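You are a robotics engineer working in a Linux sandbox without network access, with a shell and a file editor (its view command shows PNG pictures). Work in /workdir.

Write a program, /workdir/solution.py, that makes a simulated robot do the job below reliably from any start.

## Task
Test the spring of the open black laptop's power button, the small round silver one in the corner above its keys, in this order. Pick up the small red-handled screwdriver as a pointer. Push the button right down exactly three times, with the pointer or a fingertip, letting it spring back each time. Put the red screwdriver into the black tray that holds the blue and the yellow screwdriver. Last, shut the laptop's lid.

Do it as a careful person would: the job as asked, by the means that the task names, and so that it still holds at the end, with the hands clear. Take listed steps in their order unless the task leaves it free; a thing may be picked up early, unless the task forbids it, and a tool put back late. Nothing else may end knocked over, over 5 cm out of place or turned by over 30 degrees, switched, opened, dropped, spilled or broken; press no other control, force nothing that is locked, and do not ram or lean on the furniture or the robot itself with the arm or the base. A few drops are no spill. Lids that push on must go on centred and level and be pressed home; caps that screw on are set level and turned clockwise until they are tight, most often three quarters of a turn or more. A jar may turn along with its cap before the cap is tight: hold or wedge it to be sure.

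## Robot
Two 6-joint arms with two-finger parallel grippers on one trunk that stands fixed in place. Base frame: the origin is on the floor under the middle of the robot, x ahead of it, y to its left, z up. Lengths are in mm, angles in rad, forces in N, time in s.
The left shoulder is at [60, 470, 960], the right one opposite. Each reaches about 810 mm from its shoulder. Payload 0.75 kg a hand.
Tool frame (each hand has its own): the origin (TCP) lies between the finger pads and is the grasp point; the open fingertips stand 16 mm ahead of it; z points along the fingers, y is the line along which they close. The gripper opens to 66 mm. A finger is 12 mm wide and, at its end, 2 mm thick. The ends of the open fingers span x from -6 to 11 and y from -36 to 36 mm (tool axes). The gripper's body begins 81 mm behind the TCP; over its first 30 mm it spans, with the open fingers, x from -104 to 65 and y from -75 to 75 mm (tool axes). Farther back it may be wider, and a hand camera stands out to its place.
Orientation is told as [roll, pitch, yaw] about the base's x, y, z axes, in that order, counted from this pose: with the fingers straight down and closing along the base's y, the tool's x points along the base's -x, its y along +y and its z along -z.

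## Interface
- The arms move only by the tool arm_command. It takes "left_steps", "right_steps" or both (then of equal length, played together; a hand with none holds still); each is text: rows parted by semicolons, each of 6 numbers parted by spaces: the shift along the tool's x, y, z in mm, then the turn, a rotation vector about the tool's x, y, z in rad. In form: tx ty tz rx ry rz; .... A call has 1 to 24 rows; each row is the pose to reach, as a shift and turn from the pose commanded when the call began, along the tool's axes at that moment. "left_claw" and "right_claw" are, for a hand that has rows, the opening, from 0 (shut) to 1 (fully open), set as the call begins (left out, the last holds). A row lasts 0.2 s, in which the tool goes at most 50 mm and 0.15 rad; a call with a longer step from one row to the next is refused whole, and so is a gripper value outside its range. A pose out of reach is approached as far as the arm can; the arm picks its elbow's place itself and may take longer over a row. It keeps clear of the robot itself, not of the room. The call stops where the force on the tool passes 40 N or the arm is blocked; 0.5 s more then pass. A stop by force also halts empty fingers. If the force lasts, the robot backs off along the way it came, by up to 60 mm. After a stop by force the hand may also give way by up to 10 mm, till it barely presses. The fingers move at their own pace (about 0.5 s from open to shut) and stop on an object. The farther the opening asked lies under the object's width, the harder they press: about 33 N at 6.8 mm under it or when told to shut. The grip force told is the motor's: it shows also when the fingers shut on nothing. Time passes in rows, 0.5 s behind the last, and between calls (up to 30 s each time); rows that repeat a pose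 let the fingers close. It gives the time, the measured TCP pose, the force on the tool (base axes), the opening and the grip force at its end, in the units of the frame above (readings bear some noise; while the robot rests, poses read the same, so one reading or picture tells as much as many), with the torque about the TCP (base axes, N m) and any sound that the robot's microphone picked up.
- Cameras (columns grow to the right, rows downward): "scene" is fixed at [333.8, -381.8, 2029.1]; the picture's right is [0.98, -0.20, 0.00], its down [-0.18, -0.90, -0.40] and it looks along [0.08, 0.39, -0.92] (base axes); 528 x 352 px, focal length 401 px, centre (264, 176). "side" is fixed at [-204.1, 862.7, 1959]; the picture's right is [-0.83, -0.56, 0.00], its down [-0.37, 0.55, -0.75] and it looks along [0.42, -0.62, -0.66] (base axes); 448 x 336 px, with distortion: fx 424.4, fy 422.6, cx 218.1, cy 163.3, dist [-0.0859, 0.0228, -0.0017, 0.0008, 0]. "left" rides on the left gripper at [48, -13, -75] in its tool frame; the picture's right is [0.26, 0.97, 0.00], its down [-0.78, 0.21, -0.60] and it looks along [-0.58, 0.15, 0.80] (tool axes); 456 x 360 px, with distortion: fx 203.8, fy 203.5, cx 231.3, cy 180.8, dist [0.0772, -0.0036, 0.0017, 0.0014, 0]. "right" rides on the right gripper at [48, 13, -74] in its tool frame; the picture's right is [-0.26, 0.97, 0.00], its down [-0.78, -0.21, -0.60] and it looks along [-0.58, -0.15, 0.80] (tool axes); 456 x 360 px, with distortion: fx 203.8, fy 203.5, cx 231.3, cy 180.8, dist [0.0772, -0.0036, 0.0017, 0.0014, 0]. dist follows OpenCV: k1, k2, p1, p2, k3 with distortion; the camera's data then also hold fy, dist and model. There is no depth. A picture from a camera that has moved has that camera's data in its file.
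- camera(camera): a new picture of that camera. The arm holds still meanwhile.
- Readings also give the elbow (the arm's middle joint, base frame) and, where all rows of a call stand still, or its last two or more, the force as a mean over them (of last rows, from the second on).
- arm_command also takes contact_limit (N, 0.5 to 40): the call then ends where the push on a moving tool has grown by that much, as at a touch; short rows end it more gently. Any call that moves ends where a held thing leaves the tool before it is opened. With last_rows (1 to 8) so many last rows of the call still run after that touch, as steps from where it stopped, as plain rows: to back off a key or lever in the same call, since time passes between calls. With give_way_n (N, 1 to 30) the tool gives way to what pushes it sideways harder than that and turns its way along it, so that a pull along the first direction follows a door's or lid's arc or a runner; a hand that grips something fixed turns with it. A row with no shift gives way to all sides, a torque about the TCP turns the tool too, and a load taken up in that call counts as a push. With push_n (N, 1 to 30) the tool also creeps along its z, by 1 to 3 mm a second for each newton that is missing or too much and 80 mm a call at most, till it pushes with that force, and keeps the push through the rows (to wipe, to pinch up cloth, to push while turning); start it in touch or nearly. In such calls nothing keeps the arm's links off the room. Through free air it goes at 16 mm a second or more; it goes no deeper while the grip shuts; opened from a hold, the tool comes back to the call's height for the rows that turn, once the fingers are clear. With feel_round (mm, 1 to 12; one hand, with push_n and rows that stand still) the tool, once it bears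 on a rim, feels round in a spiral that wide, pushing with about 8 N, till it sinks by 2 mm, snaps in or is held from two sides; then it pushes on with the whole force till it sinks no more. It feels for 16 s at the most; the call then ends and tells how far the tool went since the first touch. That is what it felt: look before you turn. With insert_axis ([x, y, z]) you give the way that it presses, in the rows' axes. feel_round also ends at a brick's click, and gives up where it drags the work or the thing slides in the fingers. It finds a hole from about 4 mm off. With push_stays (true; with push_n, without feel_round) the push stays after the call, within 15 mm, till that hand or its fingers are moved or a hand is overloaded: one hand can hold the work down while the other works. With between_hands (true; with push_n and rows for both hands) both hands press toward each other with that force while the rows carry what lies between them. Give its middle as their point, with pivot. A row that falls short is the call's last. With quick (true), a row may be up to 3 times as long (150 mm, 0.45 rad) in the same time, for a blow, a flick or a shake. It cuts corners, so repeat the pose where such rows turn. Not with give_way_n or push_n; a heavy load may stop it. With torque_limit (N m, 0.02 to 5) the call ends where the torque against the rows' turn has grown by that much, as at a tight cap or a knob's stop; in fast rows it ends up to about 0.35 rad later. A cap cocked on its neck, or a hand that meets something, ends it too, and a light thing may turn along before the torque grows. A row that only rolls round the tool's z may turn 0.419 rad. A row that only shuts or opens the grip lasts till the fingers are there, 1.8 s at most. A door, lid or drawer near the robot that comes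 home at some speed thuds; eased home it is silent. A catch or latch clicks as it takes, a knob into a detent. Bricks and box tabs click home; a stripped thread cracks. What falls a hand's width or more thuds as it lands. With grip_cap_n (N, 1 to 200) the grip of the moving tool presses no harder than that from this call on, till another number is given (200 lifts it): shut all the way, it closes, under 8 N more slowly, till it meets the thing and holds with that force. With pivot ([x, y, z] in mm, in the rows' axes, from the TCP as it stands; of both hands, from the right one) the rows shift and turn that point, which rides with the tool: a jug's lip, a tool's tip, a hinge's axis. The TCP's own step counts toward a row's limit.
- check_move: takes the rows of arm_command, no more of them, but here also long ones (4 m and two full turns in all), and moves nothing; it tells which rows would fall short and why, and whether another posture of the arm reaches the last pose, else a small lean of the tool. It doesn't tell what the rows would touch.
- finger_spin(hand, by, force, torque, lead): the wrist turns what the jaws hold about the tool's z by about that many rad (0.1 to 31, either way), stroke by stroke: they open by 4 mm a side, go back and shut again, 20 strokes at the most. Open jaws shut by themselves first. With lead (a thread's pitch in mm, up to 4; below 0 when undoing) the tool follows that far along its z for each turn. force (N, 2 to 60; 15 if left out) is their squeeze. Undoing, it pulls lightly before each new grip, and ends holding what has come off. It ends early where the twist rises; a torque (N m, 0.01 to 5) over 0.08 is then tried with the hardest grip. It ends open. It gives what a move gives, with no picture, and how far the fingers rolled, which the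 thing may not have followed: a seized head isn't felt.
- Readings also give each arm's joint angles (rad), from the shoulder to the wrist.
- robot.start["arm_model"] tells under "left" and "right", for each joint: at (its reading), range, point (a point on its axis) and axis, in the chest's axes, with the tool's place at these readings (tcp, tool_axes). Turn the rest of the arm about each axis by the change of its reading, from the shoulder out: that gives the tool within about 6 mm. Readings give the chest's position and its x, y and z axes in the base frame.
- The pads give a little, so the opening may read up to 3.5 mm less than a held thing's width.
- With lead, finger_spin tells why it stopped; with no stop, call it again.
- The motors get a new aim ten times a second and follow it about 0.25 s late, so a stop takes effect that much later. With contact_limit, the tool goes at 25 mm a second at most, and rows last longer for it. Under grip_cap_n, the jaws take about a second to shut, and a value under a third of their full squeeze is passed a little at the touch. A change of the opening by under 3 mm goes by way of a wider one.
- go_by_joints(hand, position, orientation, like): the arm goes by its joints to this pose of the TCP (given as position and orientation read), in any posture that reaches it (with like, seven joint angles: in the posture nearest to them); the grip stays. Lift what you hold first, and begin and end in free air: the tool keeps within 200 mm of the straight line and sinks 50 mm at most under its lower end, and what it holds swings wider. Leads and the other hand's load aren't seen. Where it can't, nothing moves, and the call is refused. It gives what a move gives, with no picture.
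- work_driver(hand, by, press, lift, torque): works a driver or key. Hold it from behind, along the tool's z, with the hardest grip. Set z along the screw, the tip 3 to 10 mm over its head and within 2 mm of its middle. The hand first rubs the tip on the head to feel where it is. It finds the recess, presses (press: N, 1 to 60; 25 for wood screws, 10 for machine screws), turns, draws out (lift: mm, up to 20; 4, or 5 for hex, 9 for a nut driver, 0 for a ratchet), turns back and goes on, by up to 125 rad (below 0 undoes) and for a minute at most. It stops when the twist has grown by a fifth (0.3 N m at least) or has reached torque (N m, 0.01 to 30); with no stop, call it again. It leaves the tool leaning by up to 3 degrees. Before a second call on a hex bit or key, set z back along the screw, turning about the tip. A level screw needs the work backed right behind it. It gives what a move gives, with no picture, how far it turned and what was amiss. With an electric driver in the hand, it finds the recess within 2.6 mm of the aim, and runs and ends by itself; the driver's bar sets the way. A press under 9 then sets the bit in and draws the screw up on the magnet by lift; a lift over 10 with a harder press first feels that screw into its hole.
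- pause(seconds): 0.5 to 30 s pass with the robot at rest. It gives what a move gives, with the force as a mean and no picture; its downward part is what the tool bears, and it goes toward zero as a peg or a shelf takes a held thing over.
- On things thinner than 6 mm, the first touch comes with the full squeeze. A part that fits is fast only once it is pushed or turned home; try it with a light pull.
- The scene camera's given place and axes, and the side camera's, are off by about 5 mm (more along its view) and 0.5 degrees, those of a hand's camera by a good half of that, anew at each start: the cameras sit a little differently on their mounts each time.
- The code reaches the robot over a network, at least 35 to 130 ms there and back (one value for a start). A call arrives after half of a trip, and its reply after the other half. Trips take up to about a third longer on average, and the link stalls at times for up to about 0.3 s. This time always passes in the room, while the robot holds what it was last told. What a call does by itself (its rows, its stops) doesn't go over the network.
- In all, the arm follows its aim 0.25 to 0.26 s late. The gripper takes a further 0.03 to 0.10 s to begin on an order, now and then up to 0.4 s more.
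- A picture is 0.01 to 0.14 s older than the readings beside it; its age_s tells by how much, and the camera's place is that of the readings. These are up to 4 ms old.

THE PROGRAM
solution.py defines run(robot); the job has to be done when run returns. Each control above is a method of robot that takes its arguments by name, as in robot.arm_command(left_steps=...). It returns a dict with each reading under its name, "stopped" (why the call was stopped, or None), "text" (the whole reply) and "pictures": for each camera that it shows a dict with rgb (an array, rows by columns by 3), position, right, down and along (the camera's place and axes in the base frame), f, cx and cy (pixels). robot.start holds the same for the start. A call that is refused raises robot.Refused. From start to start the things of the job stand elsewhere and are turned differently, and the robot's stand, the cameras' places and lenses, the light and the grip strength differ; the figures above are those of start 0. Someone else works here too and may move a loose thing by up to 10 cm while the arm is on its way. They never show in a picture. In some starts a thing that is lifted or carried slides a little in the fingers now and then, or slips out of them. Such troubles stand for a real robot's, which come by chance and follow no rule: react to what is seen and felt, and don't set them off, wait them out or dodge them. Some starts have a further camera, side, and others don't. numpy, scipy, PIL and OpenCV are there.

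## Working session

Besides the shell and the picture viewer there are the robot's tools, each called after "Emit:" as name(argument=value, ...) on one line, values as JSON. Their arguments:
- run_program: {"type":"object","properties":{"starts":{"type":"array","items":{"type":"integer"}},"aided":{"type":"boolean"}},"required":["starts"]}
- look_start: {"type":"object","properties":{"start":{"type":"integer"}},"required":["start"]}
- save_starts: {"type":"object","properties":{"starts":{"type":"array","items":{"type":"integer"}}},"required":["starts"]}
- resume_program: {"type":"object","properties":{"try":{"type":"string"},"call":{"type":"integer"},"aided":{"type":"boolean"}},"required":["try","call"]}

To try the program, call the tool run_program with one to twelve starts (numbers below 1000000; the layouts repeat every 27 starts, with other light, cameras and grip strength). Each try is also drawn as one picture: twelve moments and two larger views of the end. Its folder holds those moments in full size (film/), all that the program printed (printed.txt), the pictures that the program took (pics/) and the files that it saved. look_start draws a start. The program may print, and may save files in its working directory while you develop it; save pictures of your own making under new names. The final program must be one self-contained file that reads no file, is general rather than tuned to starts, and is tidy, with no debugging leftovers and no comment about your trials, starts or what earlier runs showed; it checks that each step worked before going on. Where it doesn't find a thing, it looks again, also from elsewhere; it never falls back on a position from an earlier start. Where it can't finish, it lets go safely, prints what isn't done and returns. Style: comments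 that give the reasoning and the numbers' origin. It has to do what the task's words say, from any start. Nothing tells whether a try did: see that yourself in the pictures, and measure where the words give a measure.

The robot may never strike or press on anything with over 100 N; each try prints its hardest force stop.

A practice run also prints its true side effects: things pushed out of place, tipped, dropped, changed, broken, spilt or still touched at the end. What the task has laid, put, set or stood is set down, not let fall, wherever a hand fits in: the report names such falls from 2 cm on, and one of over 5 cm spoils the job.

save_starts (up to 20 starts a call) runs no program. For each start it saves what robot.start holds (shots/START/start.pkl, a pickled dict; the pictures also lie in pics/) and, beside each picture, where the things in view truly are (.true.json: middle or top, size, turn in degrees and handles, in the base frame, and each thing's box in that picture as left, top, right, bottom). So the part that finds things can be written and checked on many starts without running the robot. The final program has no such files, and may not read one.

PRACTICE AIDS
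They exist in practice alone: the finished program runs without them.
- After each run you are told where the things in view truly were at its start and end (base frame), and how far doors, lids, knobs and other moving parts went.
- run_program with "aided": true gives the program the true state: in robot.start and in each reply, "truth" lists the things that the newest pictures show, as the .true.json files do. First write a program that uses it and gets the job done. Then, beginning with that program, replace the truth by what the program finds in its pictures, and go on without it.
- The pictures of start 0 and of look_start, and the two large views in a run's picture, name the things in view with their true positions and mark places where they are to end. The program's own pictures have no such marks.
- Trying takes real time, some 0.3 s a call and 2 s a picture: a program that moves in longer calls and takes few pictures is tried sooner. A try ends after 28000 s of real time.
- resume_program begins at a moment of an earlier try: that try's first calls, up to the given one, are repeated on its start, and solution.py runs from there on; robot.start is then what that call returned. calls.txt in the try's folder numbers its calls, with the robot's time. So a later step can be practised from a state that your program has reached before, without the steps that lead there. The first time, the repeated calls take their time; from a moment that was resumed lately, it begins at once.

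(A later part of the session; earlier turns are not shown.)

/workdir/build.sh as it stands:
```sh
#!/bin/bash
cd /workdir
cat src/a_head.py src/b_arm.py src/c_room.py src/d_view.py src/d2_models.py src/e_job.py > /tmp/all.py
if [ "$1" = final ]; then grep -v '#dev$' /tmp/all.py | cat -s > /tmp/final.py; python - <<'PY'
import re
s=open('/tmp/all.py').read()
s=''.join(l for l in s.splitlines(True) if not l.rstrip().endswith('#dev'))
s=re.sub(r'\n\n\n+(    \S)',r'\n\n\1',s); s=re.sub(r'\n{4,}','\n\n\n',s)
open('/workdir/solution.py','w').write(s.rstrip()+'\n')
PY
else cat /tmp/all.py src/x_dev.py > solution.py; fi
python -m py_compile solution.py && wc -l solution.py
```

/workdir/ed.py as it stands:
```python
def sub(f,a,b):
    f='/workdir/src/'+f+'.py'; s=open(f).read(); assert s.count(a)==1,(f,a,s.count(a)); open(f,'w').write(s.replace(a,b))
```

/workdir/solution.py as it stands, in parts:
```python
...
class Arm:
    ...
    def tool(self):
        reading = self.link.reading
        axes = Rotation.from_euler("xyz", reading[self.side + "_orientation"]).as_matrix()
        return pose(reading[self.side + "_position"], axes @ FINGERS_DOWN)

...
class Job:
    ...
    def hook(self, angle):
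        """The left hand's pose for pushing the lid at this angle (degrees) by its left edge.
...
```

```bash
cd /workdir && python - <<'P'
from ed import sub
sub('e_job','''        # The lid is shut if it bears a firm push, 13 mm of lag or some 10 N, at the deck's height.
''','''        # The lid is shut if it bears a firm push (13 mm of lag, about 8 N) at the right height.
        # That height reads up to 12 mm off; on the bench the fingers would end 25 mm too low.
''')
sub('e_job','''abs(arm.tool[2, 3] - self.hook(0)[2, 3]) < 14''','''-14 < arm.tool[2, 3] - self.hook(0)[2, 3] < 18''')
P
./build.sh final && awk '{ if (length($0)>100) print FNR": "length($0)": "$0 }' solution.py; grep -nE "note\(|keep\(|#dev|Spy|pickle|traceback|trial|start [0-9]|practice|truth" solution.py; sed -n '/^# The job/,/^    def fetch/p' solution.py
```

```text
1604 solution.py
# The job
# ----------------------------------------------------------------------------
# The grip lies on the black part of the handle: near enough to the cap for a stiff
# pointer, far enough for the hand to clear the deck.
GRIP_STATION = 35.0
# Openings for the 12.6 mm handle: a roomy one, one for tight places, and one that lets it go
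# between the other screwdrivers.
WIDE_GAP, NARROW_GAP, RELEASE_GAP = 30.0, 21.0, 18.0
# The hand camera's place in the tool frame, and the middle of its free view: over the open
# fingers, or past the shut ones and the screwdriver.
CAMERA = np.array([48.0, 13.0, -74.0])
OPEN_SIGHT, HOLDING_SIGHT = unit([-0.33, -0.1, 1.0]), unit([-0.3, 0.28, 1.0])
# How far the screwdriver may have shifted in the fingers (mm and degrees, as in refine):
# it mostly just slides and swings a little.
SHIFTS_IN_HAND = ((2, 0.3, 0.3, 0.01, 3, 0.3), (5, 2, 3, 0.01, 4, 2), (15, 2, 3, 0.01, 20, 2))
PRESSES = 3
# How far the left fingers reach past the lid's edge: at 10 mm they may slip off it, and at
# 70 mm their rail meets it.
OVERLAP = 40.0

# fit: whether the grip will do for the job, or only for fetching the screwdriver.
Grip = namedtuple("Grip", "tool gap fit choice")
# belief: above 1, the thing is taken to be there.
Sighting = namedtuple("Sighting", "frame belief")


class Job:
    def __init__(self, robot):
        self.link = Link(robot)
        self.right, self.left = Arm(self.link, "right"), Arm(self.link, "left")
        self.fixed_cameras = [name for name in ("scene", "side") if name in robot.start["pictures"]]
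        # The things' frames as last seen; the screwdriver's is where it last lay.
        self.laptop = self.tray = self.driver = None
        self.lid_angle, self.overlap = LID_OPEN, OVERLAP
        # How far the hand camera sits from its given place, along the tool's axes.
        self.mount_error = np.zeros(3)
        # The screwdriver's frame in the tool frame, and its place across the tray.
        self.held = self.lane = None
        self.stowed = self.shut = False

    @property
    def presses(self):
        """The button clicks once each time it goes right down; nothing else in the job clicks."""
        return self.link.clicks

    # -- getting about --------------------------------------------------------
    def clearance(self, tool, gap, held=None):
        """The least distance from the hand, and what it holds, to the things round it."""
        points = apply(tool, hand_outline(gap))
        if held is not None:
            points = np.vstack([points, apply(tool @ held, driver_outline())])
        lowest, headroom = points[:, 2].min(), LAMP_Z - points[:, 2].max()
        if self.laptop is None:
            # Till the laptop is found, its lid may stand anywhere.
            return min(headroom, lowest - DECK_Z - LID_LENGTH)
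        # The bench may be touched, so it counts as 20 mm farther off than it is.
        return min(headroom, lowest - BENCH_Z + 20,
                   laptop_distance(points, self.laptop, self.lid_angle),
                   np.inf if self.tray is None else tray_distance(points, self.tray))

    def travel(self, arm, goal, gap=None):
        """Go to a tool pose by the shortest of a few routes that keeps 30 mm off things."""
        held = self.held if arm.holding else None
        width = max(arm.gap, gap or 0)

        def stopovers(tool):
            poses = [shifted(tool, up * UP + back * arm.inward(tool))
                     for up, back in ((40, 0), (90, 0), (40, 100), (110, 100), (180, 160))]
            return [[]] + [[arm.solve(p)] for p in poses if arm.reaches(p)]

        def lacking(route):
            tools = [arm.forward(a + share * (b - a)) for a, b in zip(route, route[1:])
                     for share in np.linspace(0, 1, 4 + int(5 * np.abs(b - a).max()))]
            places = np.array([tool[:3, 3] for tool in tools])
            clear = np.array([self.clearance(tool, width, held) for tool in tools])
            way = np.r_[0, np.cumsum(np.linalg.norm(np.diff(places, axis=0), axis=1))]
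            # Near either end no more can be asked than the end itself has.
            wanted = np.minimum(30, np.minimum(clear[0] + way / 5, clear[-1] + (way[-1] - way) / 5))
            # Should the screwdriver slip, it is to land on the bench, not in front of it.
            astray = 0 if held is None else places[[0, -1], 0].min() - places[:, 0].min()
            return (wanted - clear).max() + astray / 20 + way[-1] / 100 + len(route) / 2

        for _ in range(3):
            route = min(([arm.joints] + first + last + [arm.solve(goal)]
                         for first in stopovers(arm.tool) for last in stopovers(goal)), key=lacking)
            if arm.follow([q for a, b in zip(route, route[1:]) for q in arm.sweep(a, b)], gap):
                return
        raise Setback(f"the {arm.side} arm is held up on its way")

    def draw_back(self, arm, distance=60):
        """Take the hand off what it is working on, back along its fingers."""
        arm.lift(8)
        goals = [arm.within_reach(backed(arm.tool, way)) for way in range(distance, 0, -20)]
        arm.move(next((goal for goal in goals if arm.leeway(goal, arm.joints).min() > 0), arm.tool))

    def park(self, arm):
        """Take the hand to a place ahead of its shoulder, well above all that is on the bench."""
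        self.travel(arm, pose(arm.shoulder + (250, 0, 150), FINGERS_DOWN))

    # -- seeing ---------------------------------------------------------------
    def picture(self, camera):
        picture = self.link.call("camera", camera=camera)["pictures"][camera]
        if camera in self.fixed_cameras:
            return View(picture)
        return View(picture, on_hand=True, correction=self.right.tool[:3, :3] @ self.mount_error)

    def check_mount(self):
        """Measure the hand camera's place by the open fingers. False if they don't show clearly."""
        tool, spread = self.right.tool, (5, 4, 6, 0.01, 0.01, 0.01)
        seen, score = refine(self.picture("right"), fingers_model, tool, spread, (8, 4, 2, 1))
        if score > 0.45:
            self.mount_error += apply(inverse(seen), tool[:3, 3])
        return score > 0.45

    def overviews(self):
        """New pictures from the fixed cameras, without the arms."""
        views = [self.picture(camera) for camera in self.fixed_cameras]
        for view, arm in itertools.product(views, (self.left, self.right)):
            view.hide_arm(arm)
        return views

    def look(self):
        """A new picture from the right hand, without the fingers and what they hold."""
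        arm, view = self.right, self.picture("right")
        if arm.holding:
            self.see_held(view)
            view.hide_driver(arm.tool @ self.held)
        view.hide_fingers(arm.tool, arm.gap)
        return view

    def see_held(self, view, shifts=SHIFTS_IN_HAND):
        """Measure how the screwdriver lies in the fingers.

        Its distance from the camera shows only faintly, above all in shadow, so a large
        shift is believed only if it fits clearly better than a small one.
        """
        tool, pivot = self.right.tool, apply(inverse(self.held), (0, 0, 5))
        fits = [refine(view, held_model, tool @ self.held, shift, pivot=pivot) for shift in shifts]
        frame, score = fits[np.argmax([fit[1] - 0.04 * rank for rank, fit in enumerate(fits)])]
        if score < 0.28:
            raise Setback("the red screwdriver does not lie in the fingers as it should")
        self.held = inverse(tool) @ frame

    def look_at(self, point, distances=(330, 390, 460, 560)):
        """A picture of a point from the right hand, from the first distance that has room."""
        arm = self.right
        gap, held = (None, self.held) if arm.holding else (FULL_GAP, None)
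        way = HOLDING_SIGHT if arm.holding else OPEN_SIGHT
        bearing = np.arctan2(point[1] - arm.shoulder[1], point[0] - arm.shoulder[0])
        for distance, dip, veer in itertools.product(distances, (75, 60, 45), (0, -25, 25)):
            axes = pointer_axes(bearing + np.radians(veer), np.radians(dip), 0)
            tool = pose(point - axes @ (CAMERA + distance * way), axes)
            if arm.reaches(tool) and self.clearance(tool, gap or arm.gap, held) > 45:
                self.travel(arm, tool, gap)
                break
        return self.look()

    def sight(self, thing, views, earlier=None):
        """A thing's likeliest place in these pictures: near an earlier sighting, or anywhere."""
        # Someone may have moved it by 100 mm since an earlier sighting.
        guess, reach = (earlier.frame, 150) if earlier else (pose(WORK_MIDDLE - thing.middle), 550)
        fits = [search(view, thing, guess, reach) for view in views]
        frame, score = max(fits, key=lambda fit: fit[1])
        frame, belief = standing(frame, thing.height), score / thing.enough
        # Two fits that agree bear each other out, though either falls a little short alone.
        apart = np.linalg.norm((apply(frame, thing.middle) - apply(guess, thing.middle))[:2])
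        if earlier and apart < 60 and abs(np.sin(heading(frame) - heading(guess))) < 0.2:
            belief += max(0, min(earlier.belief, 1) - 0.8)
        return Sighting(frame, belief)

    def find(self, thing, last_seen=None):
        """Where a thing is. Failing the fixed cameras, the right hand looks round for it."""
        def closer(hint):
            return self.sight(thing, [self.look_at(apply(hint.frame, thing.middle))], hint)

        def outlooks():
            for point in LOOKOUTS:
                # The fixed cameras are asked each time, for the arm may have been in their way.
                yield self.overviews()
                yield [self.look_at(np.array(point), distances=(460, 380, 560))]

        def sightings():
            if last_seen is not None:
                yield self.sight(thing, self.overviews(), Sighting(last_seen, 1))
                yield closer(Sighting(last_seen, 1))
            for views in outlooks():
                likeliest = self.sight(thing, views)
                yield likeliest
                if likeliest.belief > 0.7:
                    yield closer(likeliest)

        for sighting in sightings():
            if sighting.belief > 1:
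                return sighting.frame
        raise Trouble(f"{thing.name} is nowhere to be seen")

    def locate(self, view, thing, guess, spread, may_have_moved=True):
        """A thing's frame as the right hand sees it close by, or None if it isn't there.

        The hand is turned by some degrees against its reading, so the frame seems turned
        about the hand by as much. Its pose relative to the fingers is right all the same.
        """
        pivot = apply(inverse(guess), self.right.tool[:3, 3])

        def fit(spread, twist, grains):
            spreads = (spread, spread, 5, 3, 3, twist)
            return refine(view, thing.detail, guess, spreads, grains, pivot, thing.pardon)

        frame, score = fit(spread, 3, (4, 2, 1))
        if may_have_moved:
            # A shift along an edge hardly spoils the fit, so a wide one is tried in any case.
            moved = fit(35, 6, (12, 6, 3, 1))
            moved = rivalled(view, thing.detail, moved, thing.repeats, thing.pardon)
            if moved[1] > score + 0.02:
                frame, score = moved
        return frame if score > thing.plain else None

    def home_in(self, stages, plan, see):
        """Approach by stages, looking anew at each: the hand's errors shrink with the distance.

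        stages: (distance, tolerance) in mm. plan(distance) gives a stage's tool pose and
        opening. see(view, distance) updates what the plan rests on, and is False if the
        thing is gone. Returns whether the hand has arrived.
        """
        arm = self.right

        def off(goal):
            # Measured at both ends of the handle; the height matters least.
            ends = [(35, 0, 0), (-40, 0, 0)]
            errors = (apply(goal, ends) - apply(arm.tool, ends)) * (1, 1, 0.4)
            return np.linalg.norm(errors, axis=1).max()

        for distance, tolerance in stages:
            goal, gap = plan(distance)
            for _ in range(6):
                goal = arm.within_reach(goal)
                if off(goal) > 80 or np.abs(arm.solve(goal) - arm.joints).max() > 0.5:
                    self.travel(arm, goal, gap)
                elif (off(goal) > tolerance or goal[2, 3] < arm.tool[2, 3] - 10
                      or gap and abs(gap - arm.gap) > 2):
                    arm.move(goal, step=10, gap=gap)
                if not see(self.look(), distance):
                    return False
                goal, gap = plan(distance)
                if off(arm.within_reach(goal)) <= tolerance:
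                    break
                # Close to things, the hand makes no wide move.
                if distance < 80 and off(goal) > 35:
                    return False
            else:
                return False
        return True

    # -- picking up and laying down -------------------------------------------
    def plan_grip(self, present=None):
        """The best grip on the screwdriver where it lies.

        A grip for the job stands nearly upright on the handle. Where that is out of reach
        or has no room, any slanted grip serves to fetch the screwdriver to a better place.
        The screwdriver seems to shift a little with each posture; so that the hand does not
        waver at the edge of its reach, the `present` grip is favoured.
        """
        arm, plans = self.right, []
        upright = itertools.product([GRIP_STATION], (0, 5, -5, 10), (0, 6, -6, 12, -12),
                                    (0, 12, -12)) if present is None or present.fit else ()
        slanted = itertools.product((20, 45, 75), range(-36, 37, 9), range(-27, 28, 9),
                                    (0, 20, -20, 35, -35, 180, 160, -160, 145, -145))
        for fit, choices in ((True, upright), (False, slanted)):
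            for choice in choices:
                station, pitch, roll, skew = choice
                tool = self.driver @ grip_frame(station, *np.radians([pitch, roll, skew]))
                if not (arm.reaches(tool) and arm.reaches(backed(tool, 30))):
                    continue
                askew = min(abs(skew), 180 - abs(skew))
                for gap in (WIDE_GAP, NARROW_GAP) if askew < 15 else [WIDE_GAP]:
                    # Raised a little, for what the screwdriver lies on is no obstacle.
                    clear = self.clearance(shifted(tool, 6 * UP), gap)
                    # In degrees of tilt; a lack of room weighs most, as it ends in a knock.
                    cost = (abs(pitch) / (1 if fit else 3) + abs(roll) + askew / 2
                            + 2 * (WIDE_GAP - gap) + 5 * max(0, 6 - clear)
                            + max(0, arm.stretch(tool) - REACH + 10)
                            + 10 * angle_between(tool, arm.tool)
                            - 10 * (present is not None and choice == present.choice))
                    if clear > 1 or not fit:
                        plans.append((cost, Grip(tool, gap, fit, choice)))
            if plans:
                return min(plans, key=lambda plan: plan[0])[1]
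        raise Trouble("the red screwdriver is out of reach")

    def grasp(self):
        """Home in on the screwdriver and take hold of it. Whether the grip is for the job."""
        arm, grip, settled = self.right, self.plan_grip(), False

        def plan(distance):
            # From afar the open fingers leave the camera a freer view.
            return backed(grip.tool, distance), FULL_GAP if distance > 60 else grip.gap

        def see(view, distance):
            nonlocal grip, settled
            driver = self.locate(view, DRIVER, self.driver, 4 + 0.1 * distance)
            if driver is None:
                driver, score = search(view, DRIVER, self.driver)
                if score < DRIVER.enough:
                    return False
            self.driver = levelled(driver, DRIVER.middle)
            if distance > 60 and tray_distance(apply(driver, driver_outline()), self.tray) < 60:
                self.see_tray(view, distance)
            grip, settled = self.plan_grip(grip if settled else None), True
            return True

        # The narrow opening leaves 4 mm on either side of the handle, hence the last tolerance.
        if not self.home_in(((100, 20), (30, 8), (12, 3)), plan, see):
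            self.draw_back(arm)
            return False
        arm.move(backed(grip.tool, 5), step=5)
        # The fingers shut while they bear lightly on the bench, so that they take the handle
        # below its middle.
        arm.touch_down(25)
        arm.ease()
        arm.set_gap(0)
        # The pads may give by 3.5 mm on the 12.6 mm handle.
        if not 9 < arm.gap < 15:
            self.let_go(grip.gap)
            return False
        # The shutting fingers have squared the screwdriver up between their pads.
        x, _, z = apply(inverse(arm.tool), self.driver[:3, 3])
        along = unit(self.driver[:3, 0] @ arm.tool[:3, :3] * (1, 0, 1))
        self.held = pose((x, 0, z), np.column_stack([along, Y_AXIS, np.cross(along, Y_AXIS)]))
        arm.holding = True
        return grip.fit

    def let_go(self, gap):
        """Open the fingers where they are and draw them straight up."""
        arm = self.right
        arm.holding = False
        arm.ease()
        arm.set_gap(gap)
        arm.lift(12)
        arm.move(arm.within_reach(shifted(arm.tool, 55 * UP)))

    def fetch(self):
```

```bash
cd /workdir && for f in $(grep -l "held thing left" runs/0*/notes.txt); do echo "== $f"; grep -B4 -A1 "held thing left" $f | cut -c1-150; done
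```

```text
== runs/016_start5/notes.txt
[20]    held 0.57 [32.5 -0.7  7.4] [ 1.2 -0.1]
[22] find the laptop 0.51 [481.1 -70.7 905. ] 3.65
[22] pointer (60 30 -30 8.39)
[22] travel right 3 5.44 [ 427.9 -147.1  989.9]
[23]    !! stopped in row 9 (right hand): the held thing left the tool; the commanded pose is now the measured one []
[23] SLIPPED False [ 369.1 -368.1 1022.2]
--
[41]    held 0.56 [31.7 -0.7 10.2] [ 0.6 -2.5]
[43] find the laptop 0.51 [480.6 -71.1 905.1] 3.59
[43] pointer (60 30 -30 9.01)
[43] travel right 4 5.52 [ 426.5 -150.1  990.6]
[44]    !! stopped in row 8 (right hand): the held thing left the tool; the commanded pose is now the measured one []
[44] SLIPPED False [ 422.1 -333.9 1001.2]
== runs/017_start5/notes.txt
[2]    held 0.58 [32.5 -0.7  7.7] [ 1.2 -0.1]
[3] 0 [ 462.5 -336.6  939. ] 11.80
[4]    held 0.57 [31.9 -0.3  8.8] [ 1.3 -0.7]
[5]    !! stopped in row 5 (right hand): the held thing left the tool; the commanded pose is now the measured one []
[5] slipped [ 459.8 -337.   959.5]
== runs/020_start6/notes.txt
[19]    stroke 897.40 3.11 0 [-12.0, -3.7, 3.8]
[20]    stroke 897.20 6.90 0 [0.4, 0.9, 11.8]
[20] down t=57 at [ 539.8 -256.7  897.2] err [-0.3 -1.2 -2. ] ang 0.6 qerr [-1  6 -3 -2  6  2] bias [-1 -1  1  0 -3  0] F [0.4, 0.9, 11.8] gap 30.1
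[21] shut t=58 at [ 537.3 -253.3  896.8] err [-2.8  2.2 -2.4] ang 1.0 qerr [ 4 10 -9  5 14 -3] bias [-1 -1  1  0 -3  0] F [-7.9, -0.9, 8.7] gap 11.8
[23]    !! stopped in row 3 (right hand): the held thing left the tool; the commanded pose is now the measured one []
[23] SLIPPED False [ 540.9 -256.5  914.7]
--
[37]    stroke 897.40 5.66 0 [-11.7, -5.7, 5.9]
[37] down t=82 at [ 545.  -261.6  897.4] err [-1.4 -1.1 -2.5] ang 0.8 qerr [-2  7 -4  0 11 -7] bias [ 1 15 -8 -4  3  0] F [-11.7, -5.7, 5.9] gap 30.1
[38] shut t=83 at [ 543.5 -258.6  897. ] err [-2.9  1.9 -2.9] ang 1.2 qerr [ 3  9 -6  7 13 -9] bias [ 1 15 -8 -4  3  0] F [-7.2, -1.2, 7.3] gap 11.8
[39] SLIPPED False [ 546.  -261.   910.3]
[40]    !! stopped in row 2 (right hand): the held thing left the tool; the commanded pose is now the measured one []
[46] find the red screwdriver 0.62 [ 568.6 -245.5  886.2] -137.46
== runs/020_start8/notes.txt
[38]    held 0.62 [36.3 -2.5 10.8] [ 0.4 -0.5]
[40] find the laptop 0.58 [542.6 -76.3 905.7] 3.41
[40] pointer (60 25 -30 12.96)
[40] travel right 3 1.46 [ 482.3 -159.   992.1]
[41]    !! stopped in row 16 (right hand): the held thing left the tool; the commanded pose is now the measured one []
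[41] SLIPPED False [ 572.9 -443.2  946. ]
== runs/024_start44/notes.txt
[39]    held 0.52 [33.9  1.3  5.1] [-0.4 -0.6] [52. 52.]
[41] sight the laptop 0.52 [481.9 -68.3 905.3] 3.84
[41] pointer (61 25 -35 9.44)
[41] travel right 4 2.74 [ 428.  -148.3  995.4]
[42]    !! stopped in row 10 (right hand): the held thing left the tool; the commanded pose is now the measured one []
[42] SETBACK the red screwdriver has slipped out of the fingers False [ 445.8 -446.7 1000. ]
== runs/029_start219/notes.txt
[25]    held 0.58 [33.5  0.4 12.3] [0.3 2.2] [58. 58.]
[26] sight the laptop 0.43 1.64 fixed [ 489.  -126.5  905. ] 4.01
[26] pointer (64 31 -35 8.62)
[26] travel right 4 5.08 [ 439.1 -207.6 1007.9]
[27]    !! stopped in row 9 (right hand): the held thing left the tool; the commanded pose is now the measured one []
[27] SETBACK the red screwdriver has slipped out of the fingers False [ 555.2 -361.6 1025.6]
== runs/029_start220/notes.txt
[31]    stroke 904.50 4.07 0 [-0.5, -0.2, 3.8]
[32]    stroke 902.40 8.27 0 [-1.6, -1.0, 7.3]
[32] down t=60 at [ 712.1 -284.5  902.4] err [-0.4 -1.4  3. ] ang 0.4 qerr [  0 -10  13  -3  -8   3] bias [  2 -10  14  -3  -9   2] F [-1.6, -1.0, 7.3
[34] shut t=63 at [ 711.2 -284.5  902.5] err [-1.3 -1.4  3.1] ang 0.4 qerr [ -2 -10  11   4  -1   3] bias [  2 -10  14  -3  -9   2] F [11.0, 2.9, 0.0]
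[35]    !! stopped in row 4 (right hand): the held thing left the tool; the commanded pose is now the measured one []
[35] SETBACK the red screwdriver has slipped out of the fingers False [ 711.6 -285.   908.2]
== runs/029_start223/notes.txt
[23]    held 0.58 [36.2 -2.6 17.4] [ 0.6 -4.9] [58. 59.]
[24] sight the laptop 0.43 1.65 fixed [421.  -74.5 905. ] 3.44
[24] pointer (61 28 -25 10.59)
[24] travel right 4 7.93 [ 364.5 -160.1 1008. ]
[25]    !! stopped in row 9 (right hand): the held thing left the tool; the commanded pose is now the measured one []
[25] SETBACK the red screwdriver has slipped out of the fingers False [ 490.6 -382.8 1051. ]
--
[41]    stroke 894.80 6.02 0 [3.0, 1.1, 11.6]
[41] down t=87 at [ 575.4 -361.2  894.8] err [0.  1.2 1.8] ang 0.3 qerr [  3   3 -10   3  10  -3] bias [ -1 -16  26  -4  -7  -1] F [3.0, 1.1, 11.6] ga
[43] shut t=90 at [ 574.8 -361.5  895.3] err [-0.6  0.9  2.3] ang 0.6 qerr [  3   6 -16   0  19  -3] bias [ -1 -16  26  -4  -7  -1] F [2.7, 0.5, 0.6] 
[45] SETBACK the red screwdriver has slipped out of the fingers False [ 576.9 -360.3  913.8]
[46]    !! stopped in row 2 (right hand): the held thing left the tool; the commanded pose is now the measured one []
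[51] sight the red screwdriver 0.32 0.62 fixed [ 604.7 -247.7  886.3] 154.97
== runs/030_start223/notes.txt
[26]    held 0.62 [36.5 -1.5 13.3] [ 0.5 -4.6] [62. 62.]
[27] sight the laptop 0.46 1.72 fixed [421.  -74.5 905. ] 3.46
[27] pointer (61 31 -30 10.72)
[27] travel right 3 4.73 [ 355.2 -175.  1026. ]
[28]    !! stopped in row 11 (right hand): the held thing left the tool; the commanded pose is now the measured one []
[28] SETBACK the red screwdriver has slipped out of the fingers False [ 590.5 -329.   939.1]
== runs/030_start235/notes.txt
[23]    held 0.64 [35.5 -1.3  9.1] [-0.9  0.9] [64. 64.]
[24] sight the laptop 0.60 2.20 fixed [ 435.4 -128.4  905. ] 3.99
[24] pointer (61 28 -30 10.15)
[24] travel right 3 -3.76 [ 370.  -231.7 1017.3]
[25]    !! stopped in row 10 (right hand): the held thing left the tool; the commanded pose is now the measured one []
[25] SETBACK the red screwdriver has slipped out of the fingers False [ 427.3 -452.7 1005. ]
== runs/031_start111/notes.txt
[27]    held 0.60 [37.6 -0.5 17.4] [0.6 2.6] [60. 60.]
[29] sight the laptop 0.54 1.98 fixed [484.9 -80.7 905. ] 3.86
[29] pointer (61 25 -25 11.53)
[29] travel right 4 3.97 [ 416.7 -194.9 1017.7]
[30]    !! stopped in row 1 (right hand): the held thing left the tool; the commanded pose is now the measured one []
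[30] SETBACK the red screwdriver has slipped out of the fingers False [ 649.5 -341.1  914.2]
== runs/032_start114/notes.txt
[22]    held 0.66 [35.7  0.6  9.1] [0.  1.2] [66. 66.]
[23] sight the laptop 0.53 1.96 fixed [479.3  19.3 905. ] 3.50
[23] pointer (61 31 -20 5.26)
[23] travel right 4 6.31 [ 421.5  -80.7 1026.3]
[24]    !! stopped in row 11 (right hand): the held thing left the tool; the commanded pose is now the measured one []
[24] SETBACK the red screwdriver has slipped out of the fingers False [ 537.  -252.4 1001.1]
== runs/032_start121/notes.txt
[22]    held 0.62 [33.9  0.7  9.7] [-0.5 -0.6] [62. 62.]
[23] sight the laptop 0.53 1.98 fixed [486.5 -66.  905. ] 4.21
[23] pointer (61 25 -35 10.14)
[23] travel right 3 2.33 [ 419.5 -174.9 1009.6]
[24]    !! stopped in row 8 (right hand): the held thing left the tool; the commanded pose is now the measured one []
[24] SETBACK the red screwdriver has slipped out of the fingers False [ 436.5 -439.4 1017. ]
== runs/034_start142/notes.txt
[29]    held 0.57 [36.7 -2.7 13.6] [ 0.9 -5. ] [57. 57.]
[31] sight the laptop 0.51 1.90 fixed [438.  -80.8 905. ] 3.72
[31] pointer (64 28 -25 10.12)
[31] travel right 3 5.79 [ 377.6 -190.4 1020.7]
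[32]    !! stopped in row 1 (right hand): the held thing left the tool; the commanded pose is now the measured one []
[32] SETBACK the red screwdriver has slipped out of the fingers False [ 600.1 -364.7  908.4]
```

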